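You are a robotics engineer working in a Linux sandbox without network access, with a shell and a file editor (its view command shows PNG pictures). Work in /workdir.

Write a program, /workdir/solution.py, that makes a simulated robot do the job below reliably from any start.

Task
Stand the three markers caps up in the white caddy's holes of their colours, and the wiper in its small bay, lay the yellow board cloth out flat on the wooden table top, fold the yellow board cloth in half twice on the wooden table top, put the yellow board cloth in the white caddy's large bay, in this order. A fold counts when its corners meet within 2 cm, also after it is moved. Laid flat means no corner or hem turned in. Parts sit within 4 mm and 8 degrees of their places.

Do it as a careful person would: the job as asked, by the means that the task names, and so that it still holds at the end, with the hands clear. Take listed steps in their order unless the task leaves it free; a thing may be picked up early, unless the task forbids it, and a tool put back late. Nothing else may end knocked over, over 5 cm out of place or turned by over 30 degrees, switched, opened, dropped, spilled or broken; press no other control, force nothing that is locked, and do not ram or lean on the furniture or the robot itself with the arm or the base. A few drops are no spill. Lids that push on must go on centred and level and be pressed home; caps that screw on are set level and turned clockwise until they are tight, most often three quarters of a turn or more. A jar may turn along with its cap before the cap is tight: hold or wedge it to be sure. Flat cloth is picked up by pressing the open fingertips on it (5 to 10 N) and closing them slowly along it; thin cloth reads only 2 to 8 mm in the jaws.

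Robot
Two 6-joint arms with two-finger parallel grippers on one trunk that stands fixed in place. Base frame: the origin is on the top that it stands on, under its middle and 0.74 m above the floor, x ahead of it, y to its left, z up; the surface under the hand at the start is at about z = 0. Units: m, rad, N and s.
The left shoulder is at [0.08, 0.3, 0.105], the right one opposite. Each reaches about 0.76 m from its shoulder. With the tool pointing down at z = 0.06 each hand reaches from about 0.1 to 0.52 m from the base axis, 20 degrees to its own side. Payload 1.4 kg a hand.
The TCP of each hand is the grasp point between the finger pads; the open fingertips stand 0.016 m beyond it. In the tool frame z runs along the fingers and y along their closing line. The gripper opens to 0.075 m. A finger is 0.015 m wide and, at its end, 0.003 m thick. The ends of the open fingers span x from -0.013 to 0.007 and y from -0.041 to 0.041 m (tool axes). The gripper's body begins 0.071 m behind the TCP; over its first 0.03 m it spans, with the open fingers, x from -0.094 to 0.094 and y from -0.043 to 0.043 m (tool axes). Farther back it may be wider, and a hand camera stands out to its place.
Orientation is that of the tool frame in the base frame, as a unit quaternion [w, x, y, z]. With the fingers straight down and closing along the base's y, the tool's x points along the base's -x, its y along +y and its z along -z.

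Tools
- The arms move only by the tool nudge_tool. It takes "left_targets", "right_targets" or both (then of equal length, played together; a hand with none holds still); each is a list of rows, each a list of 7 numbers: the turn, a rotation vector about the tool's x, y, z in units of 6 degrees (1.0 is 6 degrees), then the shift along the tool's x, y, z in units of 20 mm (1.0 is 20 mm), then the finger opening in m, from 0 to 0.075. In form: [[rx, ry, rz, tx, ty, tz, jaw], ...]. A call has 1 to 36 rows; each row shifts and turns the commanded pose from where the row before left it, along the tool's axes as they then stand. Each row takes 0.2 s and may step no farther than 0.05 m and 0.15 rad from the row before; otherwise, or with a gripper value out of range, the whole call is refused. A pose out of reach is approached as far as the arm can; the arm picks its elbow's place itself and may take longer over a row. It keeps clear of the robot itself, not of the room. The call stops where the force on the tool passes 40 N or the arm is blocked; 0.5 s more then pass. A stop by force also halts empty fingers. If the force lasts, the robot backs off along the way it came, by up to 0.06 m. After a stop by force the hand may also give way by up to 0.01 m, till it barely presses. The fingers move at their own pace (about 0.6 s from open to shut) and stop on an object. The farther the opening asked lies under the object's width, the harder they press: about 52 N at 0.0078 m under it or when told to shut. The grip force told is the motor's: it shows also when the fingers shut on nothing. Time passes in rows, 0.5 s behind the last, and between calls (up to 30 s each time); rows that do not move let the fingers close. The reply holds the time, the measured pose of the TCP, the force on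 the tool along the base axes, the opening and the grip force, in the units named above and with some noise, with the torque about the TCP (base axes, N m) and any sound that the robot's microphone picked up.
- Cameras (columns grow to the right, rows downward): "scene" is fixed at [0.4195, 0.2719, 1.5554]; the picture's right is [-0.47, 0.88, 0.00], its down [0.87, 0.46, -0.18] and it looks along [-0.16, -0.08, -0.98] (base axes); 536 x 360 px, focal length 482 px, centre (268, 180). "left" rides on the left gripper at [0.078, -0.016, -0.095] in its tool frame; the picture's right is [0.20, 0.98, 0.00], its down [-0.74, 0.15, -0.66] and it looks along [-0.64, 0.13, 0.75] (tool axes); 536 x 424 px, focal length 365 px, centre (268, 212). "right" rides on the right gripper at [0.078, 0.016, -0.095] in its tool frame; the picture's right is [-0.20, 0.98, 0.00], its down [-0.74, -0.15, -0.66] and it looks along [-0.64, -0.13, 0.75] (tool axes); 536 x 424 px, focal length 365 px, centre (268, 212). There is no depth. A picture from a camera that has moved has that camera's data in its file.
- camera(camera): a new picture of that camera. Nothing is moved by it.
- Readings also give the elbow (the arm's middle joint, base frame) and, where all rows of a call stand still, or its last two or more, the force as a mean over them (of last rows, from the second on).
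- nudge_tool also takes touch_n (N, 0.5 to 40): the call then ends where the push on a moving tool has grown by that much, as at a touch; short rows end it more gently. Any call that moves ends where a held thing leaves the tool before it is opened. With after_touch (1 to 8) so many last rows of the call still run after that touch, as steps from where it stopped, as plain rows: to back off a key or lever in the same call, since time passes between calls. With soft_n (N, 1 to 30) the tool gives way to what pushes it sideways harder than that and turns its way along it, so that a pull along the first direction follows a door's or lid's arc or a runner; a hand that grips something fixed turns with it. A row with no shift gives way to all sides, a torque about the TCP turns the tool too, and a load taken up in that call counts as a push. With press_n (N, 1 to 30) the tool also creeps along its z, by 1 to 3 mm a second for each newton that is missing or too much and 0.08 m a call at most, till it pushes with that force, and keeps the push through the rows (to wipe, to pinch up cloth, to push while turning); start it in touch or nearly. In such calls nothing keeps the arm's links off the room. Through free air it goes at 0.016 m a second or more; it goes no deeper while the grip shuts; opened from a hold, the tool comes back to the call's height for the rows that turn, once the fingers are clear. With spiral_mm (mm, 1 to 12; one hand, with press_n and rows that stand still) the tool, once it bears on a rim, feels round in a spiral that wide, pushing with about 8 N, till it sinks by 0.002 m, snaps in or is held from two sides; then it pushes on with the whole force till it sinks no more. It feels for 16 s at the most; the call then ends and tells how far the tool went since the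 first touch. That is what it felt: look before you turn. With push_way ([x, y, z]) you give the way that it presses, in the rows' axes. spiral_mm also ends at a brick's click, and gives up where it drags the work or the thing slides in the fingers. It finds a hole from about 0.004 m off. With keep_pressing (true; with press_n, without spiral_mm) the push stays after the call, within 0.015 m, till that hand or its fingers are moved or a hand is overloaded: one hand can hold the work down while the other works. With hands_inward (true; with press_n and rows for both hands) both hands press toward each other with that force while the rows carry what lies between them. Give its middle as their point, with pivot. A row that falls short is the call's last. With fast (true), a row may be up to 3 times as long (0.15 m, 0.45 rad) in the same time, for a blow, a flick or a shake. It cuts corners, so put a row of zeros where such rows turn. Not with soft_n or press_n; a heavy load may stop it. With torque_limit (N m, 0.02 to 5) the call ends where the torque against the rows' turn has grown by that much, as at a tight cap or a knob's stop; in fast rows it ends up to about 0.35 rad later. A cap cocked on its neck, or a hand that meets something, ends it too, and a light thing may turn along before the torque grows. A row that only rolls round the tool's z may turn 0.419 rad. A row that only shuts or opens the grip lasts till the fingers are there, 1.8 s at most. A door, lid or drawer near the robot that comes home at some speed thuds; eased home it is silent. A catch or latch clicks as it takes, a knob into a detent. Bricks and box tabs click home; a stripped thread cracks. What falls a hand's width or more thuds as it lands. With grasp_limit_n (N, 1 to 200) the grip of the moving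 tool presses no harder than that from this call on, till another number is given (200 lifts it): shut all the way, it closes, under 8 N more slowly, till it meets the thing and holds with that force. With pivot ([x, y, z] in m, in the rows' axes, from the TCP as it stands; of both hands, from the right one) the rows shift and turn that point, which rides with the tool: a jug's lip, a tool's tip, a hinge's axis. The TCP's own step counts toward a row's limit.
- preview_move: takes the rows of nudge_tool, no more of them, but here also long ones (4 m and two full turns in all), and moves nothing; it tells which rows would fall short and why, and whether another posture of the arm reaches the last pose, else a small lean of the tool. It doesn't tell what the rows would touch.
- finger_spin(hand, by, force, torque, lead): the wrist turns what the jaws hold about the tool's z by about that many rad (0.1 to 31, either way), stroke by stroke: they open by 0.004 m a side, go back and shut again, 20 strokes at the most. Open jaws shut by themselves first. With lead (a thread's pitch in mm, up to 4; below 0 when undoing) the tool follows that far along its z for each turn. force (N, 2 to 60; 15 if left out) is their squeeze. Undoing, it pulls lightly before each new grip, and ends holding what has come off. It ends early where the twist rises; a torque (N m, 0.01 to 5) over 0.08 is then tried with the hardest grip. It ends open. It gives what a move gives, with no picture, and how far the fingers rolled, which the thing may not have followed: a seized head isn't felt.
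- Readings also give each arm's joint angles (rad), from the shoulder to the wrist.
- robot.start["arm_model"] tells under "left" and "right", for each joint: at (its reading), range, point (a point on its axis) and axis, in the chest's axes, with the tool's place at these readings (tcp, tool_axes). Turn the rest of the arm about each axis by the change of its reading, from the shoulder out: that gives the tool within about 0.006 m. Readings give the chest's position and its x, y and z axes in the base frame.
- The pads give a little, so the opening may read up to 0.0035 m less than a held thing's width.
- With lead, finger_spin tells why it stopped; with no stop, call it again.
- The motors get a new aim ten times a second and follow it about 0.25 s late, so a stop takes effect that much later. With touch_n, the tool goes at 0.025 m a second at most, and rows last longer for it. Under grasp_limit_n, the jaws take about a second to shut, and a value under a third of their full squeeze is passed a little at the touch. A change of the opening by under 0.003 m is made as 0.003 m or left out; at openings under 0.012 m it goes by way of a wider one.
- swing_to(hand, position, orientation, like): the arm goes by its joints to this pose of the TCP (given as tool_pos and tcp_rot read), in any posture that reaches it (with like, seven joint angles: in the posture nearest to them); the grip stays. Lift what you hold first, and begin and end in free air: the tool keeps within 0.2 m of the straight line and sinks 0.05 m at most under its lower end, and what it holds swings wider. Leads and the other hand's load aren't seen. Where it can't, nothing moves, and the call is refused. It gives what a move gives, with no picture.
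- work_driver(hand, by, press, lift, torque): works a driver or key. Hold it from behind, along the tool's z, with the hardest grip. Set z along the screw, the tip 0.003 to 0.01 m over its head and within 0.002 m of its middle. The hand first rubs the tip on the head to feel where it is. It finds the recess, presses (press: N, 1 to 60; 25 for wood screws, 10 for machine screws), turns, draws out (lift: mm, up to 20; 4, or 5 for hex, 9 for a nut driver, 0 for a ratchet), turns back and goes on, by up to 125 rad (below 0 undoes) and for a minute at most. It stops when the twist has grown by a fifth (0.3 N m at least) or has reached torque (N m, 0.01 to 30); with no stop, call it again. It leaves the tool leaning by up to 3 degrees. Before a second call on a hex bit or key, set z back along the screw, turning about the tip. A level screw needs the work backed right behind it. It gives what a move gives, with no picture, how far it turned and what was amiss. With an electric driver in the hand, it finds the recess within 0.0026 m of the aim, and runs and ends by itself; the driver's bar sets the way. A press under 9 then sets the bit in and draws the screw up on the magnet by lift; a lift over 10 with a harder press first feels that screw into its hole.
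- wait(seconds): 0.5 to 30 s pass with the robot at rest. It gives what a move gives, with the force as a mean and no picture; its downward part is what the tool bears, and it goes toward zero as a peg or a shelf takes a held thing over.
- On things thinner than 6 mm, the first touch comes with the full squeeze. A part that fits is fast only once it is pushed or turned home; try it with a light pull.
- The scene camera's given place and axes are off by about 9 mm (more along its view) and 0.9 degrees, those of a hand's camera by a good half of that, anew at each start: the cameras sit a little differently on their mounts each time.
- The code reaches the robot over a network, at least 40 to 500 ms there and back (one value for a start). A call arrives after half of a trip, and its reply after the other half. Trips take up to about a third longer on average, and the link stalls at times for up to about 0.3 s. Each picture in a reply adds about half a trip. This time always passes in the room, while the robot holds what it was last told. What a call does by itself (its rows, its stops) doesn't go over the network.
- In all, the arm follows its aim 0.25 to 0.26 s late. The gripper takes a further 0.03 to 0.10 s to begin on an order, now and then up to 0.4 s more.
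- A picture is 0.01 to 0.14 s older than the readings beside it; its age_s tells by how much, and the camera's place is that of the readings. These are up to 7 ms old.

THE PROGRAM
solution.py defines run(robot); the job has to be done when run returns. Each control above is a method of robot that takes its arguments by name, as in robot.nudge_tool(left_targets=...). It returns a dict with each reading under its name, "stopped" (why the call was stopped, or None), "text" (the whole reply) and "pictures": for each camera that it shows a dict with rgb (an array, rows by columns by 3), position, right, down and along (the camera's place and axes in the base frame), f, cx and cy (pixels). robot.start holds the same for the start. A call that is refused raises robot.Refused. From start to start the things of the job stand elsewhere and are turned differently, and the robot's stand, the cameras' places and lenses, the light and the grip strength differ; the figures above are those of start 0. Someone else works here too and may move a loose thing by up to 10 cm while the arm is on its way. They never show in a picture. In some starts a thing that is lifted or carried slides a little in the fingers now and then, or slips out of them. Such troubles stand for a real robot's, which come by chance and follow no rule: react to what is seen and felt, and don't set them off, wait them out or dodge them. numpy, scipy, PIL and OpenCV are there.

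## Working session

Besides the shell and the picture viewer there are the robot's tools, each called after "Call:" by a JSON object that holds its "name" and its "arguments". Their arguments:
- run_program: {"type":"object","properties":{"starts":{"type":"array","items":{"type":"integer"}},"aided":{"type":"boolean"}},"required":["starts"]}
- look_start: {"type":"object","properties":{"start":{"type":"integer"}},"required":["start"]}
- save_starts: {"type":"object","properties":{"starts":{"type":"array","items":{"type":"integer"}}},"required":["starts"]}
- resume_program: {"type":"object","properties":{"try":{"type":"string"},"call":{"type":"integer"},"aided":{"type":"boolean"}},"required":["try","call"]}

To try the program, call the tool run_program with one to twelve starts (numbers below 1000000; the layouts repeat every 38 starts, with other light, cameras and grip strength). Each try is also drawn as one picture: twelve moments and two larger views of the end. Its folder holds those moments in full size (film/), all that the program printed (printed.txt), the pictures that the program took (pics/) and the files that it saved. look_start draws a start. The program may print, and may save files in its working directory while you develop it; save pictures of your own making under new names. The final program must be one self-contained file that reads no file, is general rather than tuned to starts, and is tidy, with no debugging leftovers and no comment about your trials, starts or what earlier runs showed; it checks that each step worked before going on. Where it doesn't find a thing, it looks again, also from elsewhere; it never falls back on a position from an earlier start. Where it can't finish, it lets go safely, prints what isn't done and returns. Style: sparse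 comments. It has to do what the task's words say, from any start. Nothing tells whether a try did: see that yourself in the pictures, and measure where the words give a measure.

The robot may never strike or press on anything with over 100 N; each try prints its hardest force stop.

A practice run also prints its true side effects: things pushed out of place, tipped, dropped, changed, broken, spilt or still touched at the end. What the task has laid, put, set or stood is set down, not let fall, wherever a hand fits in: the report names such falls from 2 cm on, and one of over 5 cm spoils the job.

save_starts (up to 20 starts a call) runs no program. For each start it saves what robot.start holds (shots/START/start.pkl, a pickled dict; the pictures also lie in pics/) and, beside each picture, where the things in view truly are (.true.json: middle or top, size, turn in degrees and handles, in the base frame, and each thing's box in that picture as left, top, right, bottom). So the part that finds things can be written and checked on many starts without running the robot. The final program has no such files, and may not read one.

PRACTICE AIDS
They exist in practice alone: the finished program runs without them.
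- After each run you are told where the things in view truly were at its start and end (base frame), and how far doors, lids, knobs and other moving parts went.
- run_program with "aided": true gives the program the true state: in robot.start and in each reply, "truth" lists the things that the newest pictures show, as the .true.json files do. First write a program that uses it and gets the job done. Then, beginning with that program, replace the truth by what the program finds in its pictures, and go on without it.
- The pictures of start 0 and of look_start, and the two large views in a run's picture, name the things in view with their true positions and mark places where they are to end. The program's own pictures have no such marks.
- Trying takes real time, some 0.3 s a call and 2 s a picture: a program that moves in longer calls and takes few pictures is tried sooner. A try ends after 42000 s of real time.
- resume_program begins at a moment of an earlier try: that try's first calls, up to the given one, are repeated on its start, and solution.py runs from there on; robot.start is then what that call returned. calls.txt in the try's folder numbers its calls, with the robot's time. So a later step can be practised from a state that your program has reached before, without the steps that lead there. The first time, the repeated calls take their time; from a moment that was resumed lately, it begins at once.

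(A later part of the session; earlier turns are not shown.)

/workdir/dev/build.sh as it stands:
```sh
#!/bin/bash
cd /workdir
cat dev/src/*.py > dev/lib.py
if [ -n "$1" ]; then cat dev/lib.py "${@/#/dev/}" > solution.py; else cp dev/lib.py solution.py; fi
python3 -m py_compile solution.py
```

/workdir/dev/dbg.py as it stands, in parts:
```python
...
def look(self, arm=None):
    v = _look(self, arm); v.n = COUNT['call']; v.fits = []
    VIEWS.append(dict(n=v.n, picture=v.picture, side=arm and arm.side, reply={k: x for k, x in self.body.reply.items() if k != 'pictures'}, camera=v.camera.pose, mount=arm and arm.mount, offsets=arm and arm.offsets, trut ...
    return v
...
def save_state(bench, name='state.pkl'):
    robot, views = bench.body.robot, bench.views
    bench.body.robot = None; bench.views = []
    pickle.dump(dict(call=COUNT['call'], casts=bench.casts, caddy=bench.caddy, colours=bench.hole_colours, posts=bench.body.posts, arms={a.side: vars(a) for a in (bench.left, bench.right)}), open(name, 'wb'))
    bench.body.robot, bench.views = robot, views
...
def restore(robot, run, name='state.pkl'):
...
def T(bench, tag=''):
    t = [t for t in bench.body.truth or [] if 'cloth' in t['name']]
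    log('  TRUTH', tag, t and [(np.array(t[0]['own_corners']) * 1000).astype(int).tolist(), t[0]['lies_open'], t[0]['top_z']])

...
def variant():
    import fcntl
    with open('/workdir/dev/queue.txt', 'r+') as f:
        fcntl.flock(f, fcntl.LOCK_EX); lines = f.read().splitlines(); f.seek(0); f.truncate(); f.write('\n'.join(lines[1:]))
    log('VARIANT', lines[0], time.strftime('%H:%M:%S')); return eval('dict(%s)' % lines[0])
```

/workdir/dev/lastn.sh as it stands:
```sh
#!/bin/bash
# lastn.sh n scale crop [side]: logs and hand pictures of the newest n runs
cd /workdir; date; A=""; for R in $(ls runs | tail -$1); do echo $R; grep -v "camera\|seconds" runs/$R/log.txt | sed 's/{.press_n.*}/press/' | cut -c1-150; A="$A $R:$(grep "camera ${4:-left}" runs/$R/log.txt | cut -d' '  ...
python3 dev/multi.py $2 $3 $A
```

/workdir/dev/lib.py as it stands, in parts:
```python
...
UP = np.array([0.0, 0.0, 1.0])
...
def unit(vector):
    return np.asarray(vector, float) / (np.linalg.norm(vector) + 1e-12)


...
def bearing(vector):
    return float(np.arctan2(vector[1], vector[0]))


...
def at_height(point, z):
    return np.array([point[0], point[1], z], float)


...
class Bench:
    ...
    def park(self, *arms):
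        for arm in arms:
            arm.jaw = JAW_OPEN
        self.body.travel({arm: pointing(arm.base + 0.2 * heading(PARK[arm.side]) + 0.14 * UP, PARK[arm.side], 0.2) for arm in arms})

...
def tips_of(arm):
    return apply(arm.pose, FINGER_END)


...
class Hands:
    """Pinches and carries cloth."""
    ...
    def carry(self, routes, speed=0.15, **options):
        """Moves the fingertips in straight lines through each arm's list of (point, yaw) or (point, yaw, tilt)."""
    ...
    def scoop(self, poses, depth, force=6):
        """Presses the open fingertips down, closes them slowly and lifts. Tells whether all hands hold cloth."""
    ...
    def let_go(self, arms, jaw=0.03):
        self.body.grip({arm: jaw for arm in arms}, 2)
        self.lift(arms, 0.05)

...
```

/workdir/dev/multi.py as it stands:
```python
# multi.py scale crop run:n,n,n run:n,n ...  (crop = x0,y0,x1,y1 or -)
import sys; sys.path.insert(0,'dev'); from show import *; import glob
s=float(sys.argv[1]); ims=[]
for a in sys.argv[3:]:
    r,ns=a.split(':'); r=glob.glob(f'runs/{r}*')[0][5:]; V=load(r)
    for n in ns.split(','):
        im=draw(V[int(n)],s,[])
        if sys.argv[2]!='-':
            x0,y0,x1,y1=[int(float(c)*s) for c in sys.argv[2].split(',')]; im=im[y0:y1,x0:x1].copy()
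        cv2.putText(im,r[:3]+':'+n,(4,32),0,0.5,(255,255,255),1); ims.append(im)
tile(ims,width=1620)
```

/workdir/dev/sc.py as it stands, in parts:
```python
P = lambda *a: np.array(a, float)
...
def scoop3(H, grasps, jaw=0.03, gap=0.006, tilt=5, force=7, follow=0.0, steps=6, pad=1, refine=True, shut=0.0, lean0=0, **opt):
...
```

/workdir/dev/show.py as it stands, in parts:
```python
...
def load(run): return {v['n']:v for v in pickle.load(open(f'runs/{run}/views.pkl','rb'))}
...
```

View /workdir/view/a.png

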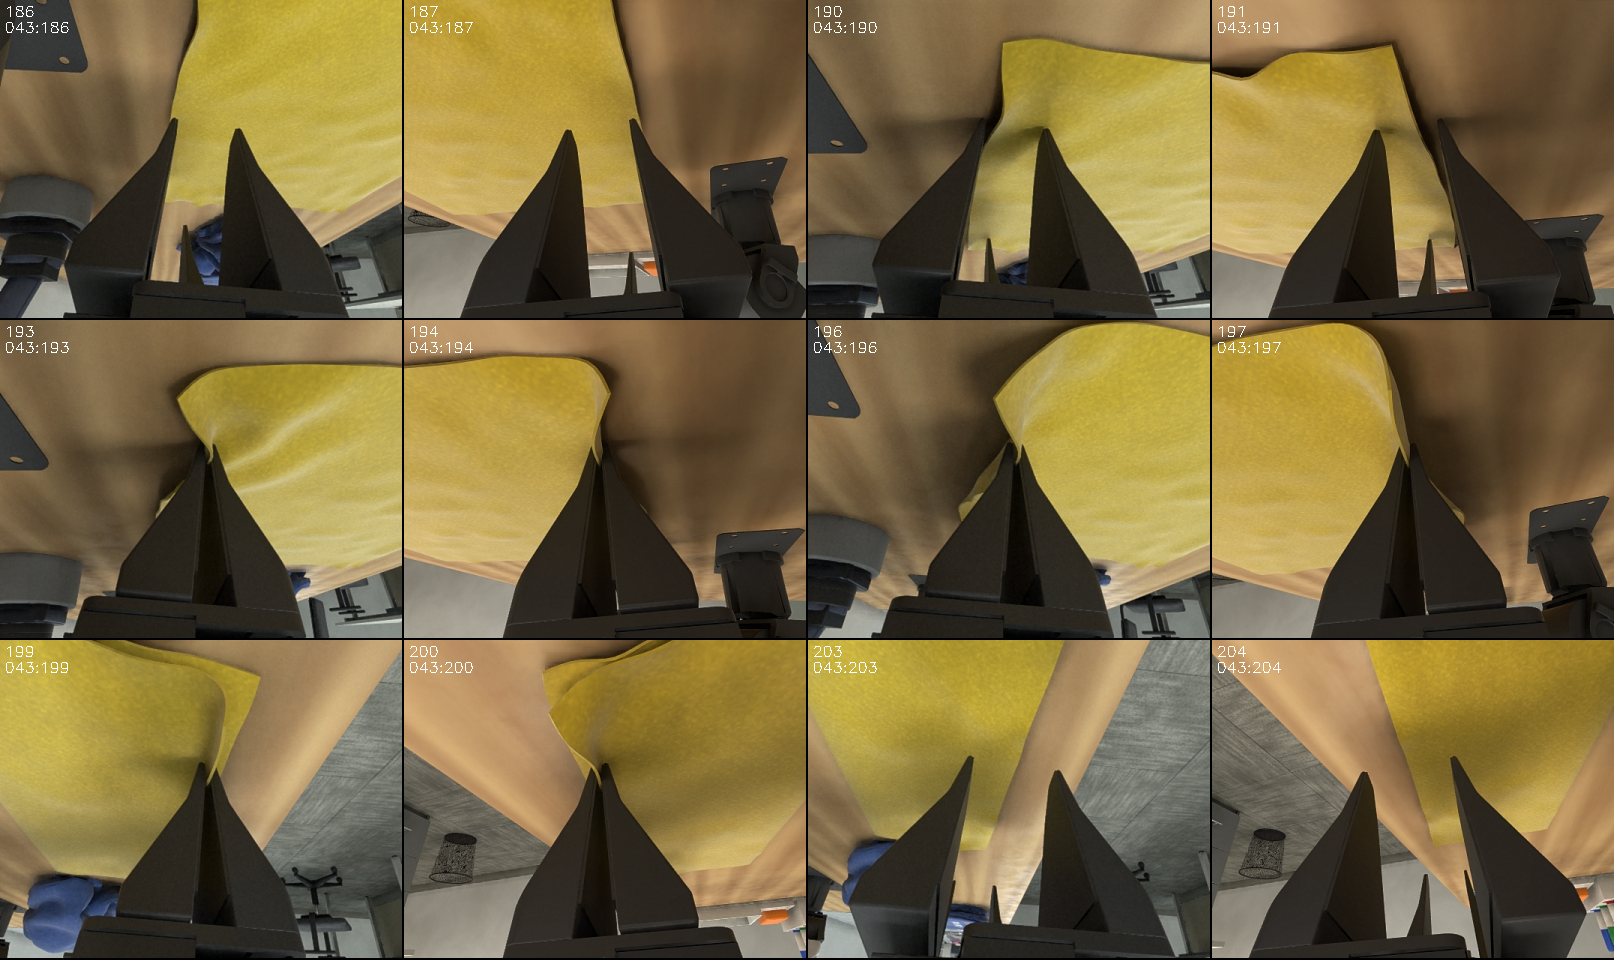

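```bash
cd /workdir; grep -n "out of reach" runs/043_start3/log.txt | cut -c100-700; tail -3 runs/043_start3/calls.txt | cut -c1-150
cat > dev/exp_c12.py <<'E'
def go(bench):
    body = bench.body; L, R = bench.left, bench.right; H = Hands(bench); v = variant()
    K0, K1 = P(0.459, 0.238, 0), P(0.42, -0.05, 0)
    way = unit(K1 - K0); side = np.cross(way, UP); yaw = bearing(way) + np.pi / 2; IN = v.pop('IN', 0.07); short = v.pop('short', 0.012)
    bench.park(R)
    scoop3(H, {L: (K0 + IN * side, way, yaw)}, **v)
    H.carry({L: [(tips_of(L) + 0.04 * UP + 0.015 * way, yaw)]}); bench.look(L); T(bench, 'lifted')
    at = lambda s, z: (at_height(K0 + (K1 - K0) * s + IN * side, z), yaw)
    H.carry({L: [at(0.28, 0.08), at(0.5, 0.105), at(0.72, 0.08)] + [at(1 - b / 0.29, z) for b, z in ((short + 0.013, 0.04), (short, 0.012))]}, 0.13)
    bench.look(L); H.let_go([L], 0.04); bench.look(L); T(bench, 'fold2')
    save_state(bench)
@guarded
def run(robot):
    go(restore(robot, '043_start3'))
E
dev/build.sh dbg.py sc.py exp_c12.py; printf 'jaw=0.036,gap=0.005,tilt=4,shut=0.0025\njaw=0.03,gap=0.005,tilt=7,shut=0.0025,lean0=15\n' > dev/queue.txt
```

```text
.0   left hand out of reach, approached as far as the arm can: row 21 (row 21: the arm would meet the robot's body; short by 0.016 m and 0.0 rad)
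202 428.1 s nudge_tool
203 428.7 s camera
204 429.3 s camera
```

Call:
{"name": "resume_program", "arguments": {"try": "043_start3", "call": 204, "aided": true}}

```text
start 3: the program ran to its end; ended at 459 s after 16 calls; force stops 0; side effects: none; picture: runs/044_start3/film.png
truly, at the start (base frame, m): red board marker middle [0.311, 0.286, 0.01], turned 88.0 degrees; green board marker middle [0.401, 0.379, 0.01], turned 79.0 degrees; blue board marker middle [0.386, 0.459, 0.01], turned 90.0 degrees; orange board wiper middle [0.406, 0.526, 0.015], turned -180.0 degrees; yellow board cloth middle [0.189, 0.436, 0.018], its own corners [[0.189, 0.353, 0.001], [0.083, 0.466, 0.002], [0.147, 0.486, 0.019], [0.291, 0.414, 0.001]], 29% lying open; wooden table top top [0.151, 0.035, 0.0], turned 90.0 degrees; white caddy's large bay top [0.36, 0.665, 0.005], turned 90.0 degrees; white caddy middle [0.303, 0.665, 0.025], turned 90.0 degrees; blue t-shirt middle [0.267, -0.162, 0.025], its own corners (two of the hem, then the upper outer ends) [[0.353, -0.161, 0.002], [0.269, -0.129, 0.014], [0.29, -0.261, 0.001], [0.283, -0.088, 0.001]], the middle of its top edge [0.201, -0.249, 0.003], 19% lying open; folded blue t-shirt middle [0.315, -0.532, 0.031], turned 91.0 degrees; folded blue t-shirt middle [0.307, -0.537, 0.01], turned 89.0 degrees
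truly, at the end (base frame, m): red board marker middle [0.173, 0.606, 0.072], turned 4.0 degrees; green board marker middle [0.173, 0.664, 0.072], turned -3.0 degrees; blue board marker middle [0.172, 0.727, 0.072], turned 3.0 degrees; orange board wiper middle [0.228, 0.666, 0.02], turned -90.0 degrees; yellow board cloth middle [0.361, 0.026, 0.004], its own corners [[0.425, -0.057, 0.009], [0.418, -0.037, 0.001], [0.42, -0.035, 0.002], [0.425, -0.065, 0.001]], 29% lying open; white caddy's large bay top [0.36, 0.665, 0.005], turned 90.0 degrees; blue t-shirt middle [0.267, -0.162, 0.025], its own corners (two of the hem, then the upper outer ends) [[0.353, -0.161, 0.002], [0.269, -0.129, 0.014], [0.29, -0.261, 0.001], [0.283, -0.088, 0.001]], the middle of its top edge [0.201, -0.249, 0.003], 19% lying open; folded blue t-shirt middle [0.315, -0.532, 0.031], turned 91.0 degrees; folded blue t-shirt middle [0.307, -0.537, 0.01], turned 89.0 degrees
```

Call:
{"name": "resume_program", "arguments": {"try": "043_start3", "call": 204, "aided": true}}

```text
start 3: the program ran to its end; ended at 457 s after 16 calls; force stops 0; side effects: none; picture: runs/045_start3/film.png
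truly, at the start (base frame, m): red board marker middle [0.311, 0.286, 0.01], turned 88.0 degrees; green board marker middle [0.401, 0.379, 0.01], turned 79.0 degrees; blue board marker middle [0.386, 0.459, 0.01], turned 90.0 degrees; orange board wiper middle [0.406, 0.526, 0.015], turned -180.0 degrees; yellow board cloth middle [0.189, 0.436, 0.018], its own corners [[0.189, 0.353, 0.001], [0.083, 0.466, 0.002], [0.147, 0.486, 0.019], [0.291, 0.414, 0.001]], 29% lying open; wooden table top top [0.151, 0.035, 0.0], turned 90.0 degrees; white caddy's large bay top [0.36, 0.665, 0.005], turned 90.0 degrees; white caddy middle [0.303, 0.665, 0.025], turned 90.0 degrees; blue t-shirt middle [0.267, -0.162, 0.025], its own corners (two of the hem, then the upper outer ends) [[0.353, -0.161, 0.002], [0.269, -0.129, 0.014], [0.29, -0.261, 0.001], [0.283, -0.088, 0.001]], the middle of its top edge [0.201, -0.249, 0.003], 19% lying open; folded blue t-shirt middle [0.315, -0.532, 0.031], turned 91.0 degrees; folded blue t-shirt middle [0.307, -0.537, 0.01], turned 89.0 degrees
truly, at the end (base frame, m): red board marker middle [0.173, 0.606, 0.072], turned 4.0 degrees; green board marker middle [0.173, 0.664, 0.072], turned -3.0 degrees; blue board marker middle [0.172, 0.727, 0.072], turned 3.0 degrees; orange board wiper middle [0.228, 0.666, 0.02], turned -90.0 degrees; yellow board cloth middle [0.354, 0.027, 0.007], its own corners [[0.376, 0.063, 0.013], [0.415, -0.043, 0.004], [0.417, -0.04, 0.005], [0.411, -0.032, 0.01]], 26% lying open; white caddy's large bay top [0.36, 0.665, 0.005], turned 90.0 degrees; blue t-shirt middle [0.267, -0.162, 0.025], its own corners (two of the hem, then the upper outer ends) [[0.353, -0.161, 0.002], [0.269, -0.129, 0.014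], [0.29, -0.261, 0.001], [0.283, -0.088, 0.001]], the middle of its top edge [0.201, -0.249, 0.003], 19% lying open; folded blue t-shirt middle [0.315, -0.532, 0.031], turned 91.0 degrees; folded blue t-shirt middle [0.307, -0.537, 0.01], turned 89.0 degrees
```

```bash
cd /workdir; dev/lastn.sh 2 0.6 - '[lr]'
```

```text
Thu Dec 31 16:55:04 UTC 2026
044_start3
VARIANT jaw=0.036,gap=0.005,tilt=4,shut=0.0025 16:46:41
206 t434.6 r13 [ 261.9 -281.4  139.3] w75.0 g0 f0 roll0.1   
lean 0.0
207 t438.8 l16 [392.6 233.9  57.1] w36.2 g0 f2 roll-4.2   
off -0.0021483516862138346
209 t441.4 l5 [389.9 237.3  14.3] w36.2 g0 f3 roll-3.9   
210 t442.7 l2 [390.  237.1  14.1] w36.2 g0 f5 roll-3.9 press  
gap 0.004199999999999995
212 t447.1 l7 [389.3 233.8  13.9] w5.5 g29 f8 roll-4.8 press  
  TRUTH closed [[[448, 253, 2], [417, -37, 4], [419, -35, 5], [448, 255, 12]], 0.49, 0.02]
214 t449.3 l3 [385.  219.5  36.7] w5.5 g28 f-2 roll0.4   
  TRUTH lifted [[[441, 246, 24], [417, -37, 4], [419, -35, 5], [442, 246, 36]], 0.47, 0.044]
216 t453.8 l14 [358.7 -28.8  31.1] w5.5 g29 f1 roll-0.1   
218 t456.0 l2 [357.6 -27.9  27.9] w39.5 g0 f-0 roll-0.0   
219 t457.6 l3 [357.3 -28.3  73. ] w39.5 g0 f-2 roll-1.2   
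  TRUTH fold2 [[[425, -57, 9], [418, -37, 1], [420, -35, 2], [425, -65, 1]], 0.29, 0.027]
045_start3
VARIANT jaw=0.03,gap=0.005,tilt=7,shut=0.0025,lean0=15 16:51:13
206 t434.6 r13 [ 262.1 -281.5  139.8] w75.0 g0 f2 roll0.1   
lean 14.999999999999998
207 t438.8 l16 [388.3 238.4  57.3] w30.2 g0 f2 roll-7.5   
off -0.002114468296053204
209 t441.4 l5 [386.5 241.1  15.9] w30.2 g0 f5 roll-6.8   
210 t442.7 l2 [386.4 240.9  15.9] w30.2 g0 f6 roll-6.8 press  
gap 0.0038999999999999937
212 t445.7 l7 [395.6 239.2  17.6] w2.8 g4 f-0 roll-7.1 press stopped in row 7 (left hand): the held thing left the tool; the commanded pose is now the
  TRUTH closed [[[452, 241, 1], [415, -42, 4], [417, -40, 5], [438, 239, 30]], 0.48, 0.03]
214 t448.2 l4 [396.2 222.5  57. ] w2.8 g4 f-2 roll-0.2   
  TRUTH lifted [[[433, 250, 1], [415, -42, 4], [417, -40, 5], [438, 226, 30]], 0.47, 0.058]
216 t452.6 l13 [357.1 -29.3  30.6] w2.8 g4 f-0 roll0.1   
218 t454.8 l2 [357.6 -30.   28.5] w39.8 g0 f0 roll0.2   
219 t456.5 l3 [357.  -29.2  69.9] w39.8 g0 f-2 roll-0.7   
  TRUTH fold2 [[[376, 63, 13], [415, -43, 4], [417, -40, 5], [411, -32, 10]], 0.26, 0.048]
```

View /workdir/view/a.png

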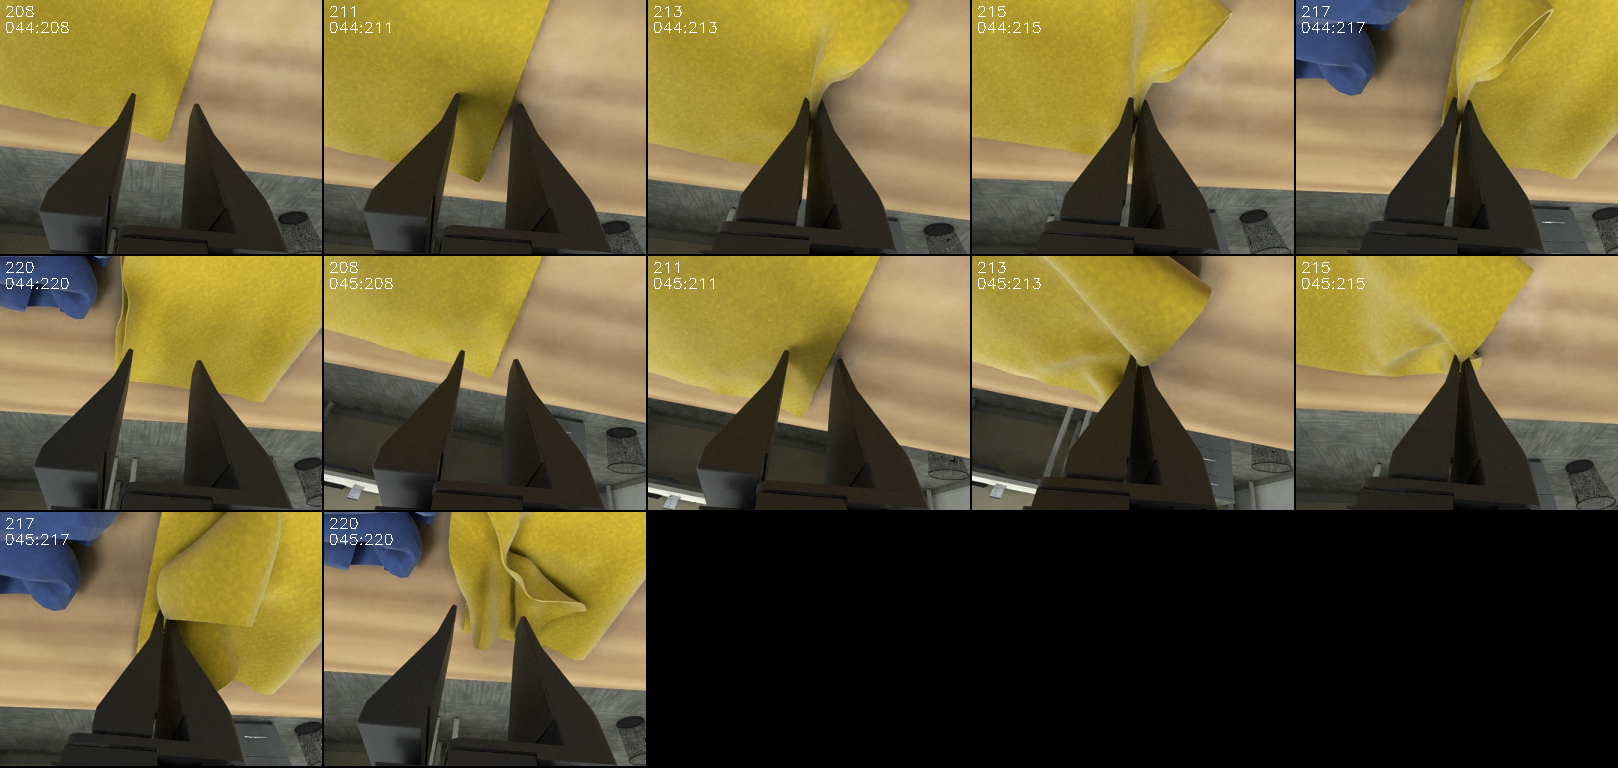

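```bash
cd /workdir
python3 - <<'E'
import json,glob,numpy as np
for s in range(0,40,3):
    f=sorted(glob.glob(f'shots/{s}/pics/*scene*.true.json'))[0]; t=json.load(open(f))
    t=t if isinstance(t,list) else t.get('things',t)
    c=[x for x in t if 'cloth' in x['name']][0]
    print(s,(np.array(c['own_corners'])*1000).astype(int).tolist(),c['lies_open'],c['top_z'])
E
cat dev/exp_c3.py dev/exp_c4.py dev/exp_c6.py | cut -c1-260; grep -n "camera" runs/017_start3/log.txt | head; grep -v camera runs/017_start3/log.txt | cut -c1-170
```

```text
0 [[189, 353, 1], [83, 466, 2], [147, 486, 19], [291, 414, 1]] 0.29 0.054
3 [[189, 353, 1], [83, 466, 2], [147, 486, 19], [291, 414, 1]] 0.29 0.054
6 [[189, 353, 1], [83, 466, 2], [147, 486, 19], [291, 414, 1]] 0.29 0.054
9 [[189, 353, 1], [83, 466, 2], [147, 486, 19], [291, 414, 1]] 0.29 0.054
12 [[189, 353, 1], [83, 466, 2], [147, 486, 19], [291, 414, 1]] 0.29 0.054
15 [[189, 353, 1], [83, 466, 2], [147, 486, 19], [291, 414, 1]] 0.29 0.054
18 [[189, 353, 1], [83, 466, 2], [147, 486, 19], [291, 414, 1]] 0.29 0.054
21 [[189, 353, 1], [83, 466, 2], [147, 486, 19], [291, 414, 1]] 0.29 0.054
24 [[189, 353, 1], [83, 466, 2], [147, 486, 19], [291, 414, 1]] 0.29 0.054
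27 [[189, 353, 1], [83, 466, 2], [147, 486, 19], [291, 414, 1]] 0.29 0.054
30 [[189, 353, 1], [83, 466, 2], [147, 486, 19], [291, 414, 1]] 0.29 0.054
33 [[189, 353, 1], [83, 466, 2], [147, 486, 19], [291, 414, 1]] 0.29 0.054
36 [[189, 353, 1], [83, 466, 2], [147, 486, 19], [291, 414, 1]] 0.29 0.054
39 [[189, 353, 1], [83, 466, 2], [147, 486, 19], [291, 414, 1]] 0.29 0.054
P = lambda *a: np.array(a, float)
def go(bench):
    body = bench.body; L, R = bench.left, bench.right; H = Hands(bench)
    tip, inward = P(0.245, 0.126, 0), heading(rad(89))
    ok = H.scoop({R: H.scoop_pose(R, tip, inward, 0.026, 0.0)}, 0.026); bench.look(R)
    if not ok and 'Fake' not in globals(): return
    span = distance(tips_of(L), tips_of(R)) + 0.01; log('span', span)
    way = heading(rad(80)) * span / 2
    def both(x, y, z): return P(x, y, z) + way, P(x, y, z) - way
    def route(points, yl, yr): return {L: [(both(*p)[0], yl) for p in points], R: [(both(*p)[1], yr) for p in points]}
    H.carry(route([(0.31, 0.24, 0.12), (0.38, 0.19, 0.3), (0.45, 0.17, 0.28)], 0.2, 0.0), 0.2); S(bench, 'hang2')
    H.carry(route([(0.45, 0.17, 0.24), (0.21, 0.19, 0.03)], 0.5, 0.0), 0.15); S(bench, 'laid2')
    save_state(bench, 'laid.pkl')
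    H.let_go([L]); S(bench, 'free')
    c = H.find_tip(L, heading(rad(-10)), P(0.42, 0.16, 0)); log('tip', desc(c))
    save_state(bench)
@guarded
def run(robot):
    go(restore(robot, '017_start3'))
def dry_start(b): b.body.travel({b.left: Hands(b).posture(b.left, P(.33,.412,0.03), .4, None)})
P = lambda *a: np.array(a, float)
def staged(bench, H, A, point, yaw, jaw, force, stages, rows=4, lean=0):
    body = bench.body
    A.jaw = jaw; body.grip({A: jaw}); H.carry({A: [(tips_of(A) + 0.02 * UP, yaw_of(A)), (at_height(point, 0.03), yaw), (at_height(point, 0.002), yaw)]}, 0.08)
    body.grip({A: jaw}, 5, press_n=force, keep_pressing=True); bench.look(A)
    log('   tilt', np.degrees(np.arcsin(A.pose[2, :2])))
    for w in stages:
        body.play({A: [A.read_pose] * rows}, np.linspace(1, w / A.jaw, rows + 1)[1:], press_n=force, keep_pressing=True); bench.look(A)
    return A.width > 0.0008
def go(bench):
    body = bench.body; L, R = bench.left, bench.right; H = Hands(bench)
    tip, inward = P(0.245, 0.126, 0), heading(rad(89))
    H.hover({R: (tip + 0.02 * inward, bearing(inward))}, 0.04)
    if staged(bench, H, R, tip + 0.02 * inward, bearing(inward), 0.036, 8, (0.024, 0.012, 0.0), 6): return
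    if staged(bench, H, R, tip + 0.012 * inward, rad(0), 0.04, 8, (0.027, 0.014, 0.0)): return
    if staged(bench, H, R, tip + 0.03 * inward, bearing(inward), 0.075, 8, (0.05, 0.025, 0.0)): return
@guarded
def run(robot):
    go(restore(robot, '017_start3'))
P = lambda *a: np.array(a, float)
def go(bench):
    body = bench.body; L, R = bench.left, bench.right; H = Hands(bench)
    if 'Fake' in globals():
        cl, cr = Corner(P(.465,.237,0), heading(3.1), heading(-1.8)), Corner(P(.362,-.035,0), heading(3.), heading(1.3))
    else:
        o = Outline(H.look_at({L: P(0.465, 0.237, 0), R: P(0.36, -0.033, 0)}))
        cl, cr = o.tip(heading(rad(35))), o.tip(heading(rad(-60))); log(desc(cl), desc(cr))
    ok = H.scoop({L: H.scoop_pose(L, cl.tip, cl.inward, 0.019, rad(-55)), R: H.scoop_pose(R, cr.tip, cr.inward, 0.019, rad(30))}, 0.019); bench.look(L); bench.look(R)
    if not ok and 'Fake' not in globals(): return
    span = 0.272
    def both(x, y, z, a): return P(x, y, z) + heading(rad(a)) * span / 2, P(x, y, z) - heading(rad(a)) * span / 2
    def route(points, yl, yr): return {L: [(both(*p)[0], yl) for p in points], R: [(both(*p)[1], yr) for p in points]}
    H.carry(route([(0.40, 0.11, 0.15, 75), (0.42, 0.13, 0.32, 90)], rad(-90), rad(90)), 0.2); S(bench, 'hang3')
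    H.carry(route([(0.55, 0.135, 0.31, 90), (0.55, 0.135, 0.17, 90), (0.2, 0.135, 0.02, 90), (0.175, 0.135, 0.01, 90)], rad(-90), rad(90)), 0.2); S(bench, 'laid3')
    bench.look(L); bench.look(R)
    H.let_go([L, R], 0.04)
    H.look_at({L: P(.165,.28,0), R: P(.165,-.01,0)}); H.look_at({L: P(.455,.28,0), R: P(.455,-.01,0)})
    bench.park(L, R); S(bench, 'flat')
    save_state(bench)
@guarded
def run(robot):
    go(restore(robot, '022_start3'))
3:109 camera left
8:113 camera left
10:115 camera scene
13:117 camera scene
16:119 camera right
18:121 camera right
1 t216.1 {'seconds': 0.5}  
108 t218.0 l5 [294.8 405.6 126.4] w75.0 f[-3.4 -2.2 -2.6]   
tip (array([315, 405]), 'in', 139, 'angle', 98)
110 t221.8 l11 [300.7 419.7  78.7] w35.0 f[1.7 1.5 1. ]   
111 t224.0 l6 [298.6 419.   21. ] w35.0 f[ 1.2 -0.1  1.5]   
112 t226.9 l5 [298.2 419.6  15.6] w1.8 f[-0.22 -0.3   5.97] {'press_n': 6}  
114 t236.8 l21 [294.9  33.8 439.3] w1.7 f[-0.8  1.8 -3.4]   
  TRUTH hang [[[272, 34, 132], [241, 60, 93], [294, 24, 250], [305, 59, 368]], 0.15, 0.436]
116 t244.2 l20 [330.8 412.1  48.5] w1.7 f[ 0.  -0.4  1.7]   
  TRUTH laid [[[267, 156, 3], [240, 125, 5], [277, 255, 10], [285, 389, 18]], 0.31, 0.053]
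118 t248.1 r11 [295.7  74.7 126.2] w75.0 f[2.1 3.6 1.9]   
120 t250.4 r3 [245.2 121.3 124.6] w75.0 f[-3.3 -6.1 -3.5]   
tip (array([245, 126]), 'in', 89, 'angle', 88)
```

```bash
cd /workdir; for r in 017 021 022 024; do echo $r; grep camera runs/${r}_start3/log.txt | paste -sd' '; grep TRUTH runs/${r}_start3/log.txt; done; python3 dev/multi.py 0.75 - 017_start3:109,113,119,121 021_start3:$(grep "camera [lr]" runs/021_start3/log.txt | cut -d' ' -f1 | paste -sd,) 022_start3:$(grep "camera [lr]" runs/022_start3/log.txt | cut -d' ' -f1 | paste -sd,)
```

```text
017
109 camera left 113 camera left 115 camera scene 117 camera scene 119 camera right 121 camera right
  TRUTH hang [[[272, 34, 132], [241, 60, 93], [294, 24, 250], [305, 59, 368]], 0.15, 0.436]
  TRUTH laid [[[267, 156, 3], [240, 125, 5], [277, 255, 10], [285, 389, 18]], 0.31, 0.053]
021
128 camera right 130 camera scene 132 camera scene 135 camera scene 137 camera left
  TRUTH hang2 [[[453, 126, 72], [398, 22, 301], [460, 202, 150], [424, 346, 229]], 0.21, 0.309]
  TRUTH laid2 [[[431, 163, 1], [178, 51, 46], [355, 224, 15], [237, 331, 1]], 0.56, 0.05]
  TRUTH free [[[431, 162, 1], [178, 51, 46], [357, 224, 12], [238, 334, 1]], 0.58, 0.046]
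022
144 camera left 146 camera scene 148 camera scene 149 camera left 150 camera right 153 camera left 154 camera right 156 camera scene
  TRUTH hang3 [[[461, 271, 313], [451, 13, 302], [409, -5, 30], [460, 265, 22]], 0.13, 0.313]
  TRUTH laid3 [[[194, 264, 28], [184, 19, 29], [360, -33, 1], [465, 237, 7]], 0.8, 0.029]
  TRUTH flat [[[172, 269, 1], [215, 0, 13], [360, -33, 1], [465, 237, 7]], 0.84, 0.027]
024
159 camera left 160 camera right 166 camera left 167 camera right 169 camera scene 171 camera scene 172 camera left 173 camera right 177 camera left 178 camera right 180 camera left 181 camera right 183 camera scene
  TRUTH hang3 [[[432, 258, 42], [397, -30, 64], [417, -11, 307], [403, 268, 329]], 0.11, 0.329]
  TRUTH laid3 [[[458, 242, 1], [415, -49, 7], [194, -3, 3], [185, 274, 18]], 0.9, 0.021]
  TRUTH flat [[[458, 242, 1], [416, -49, 6], [135, -12, 4], [165, 274, 1]], 0.99, 0.011]
```

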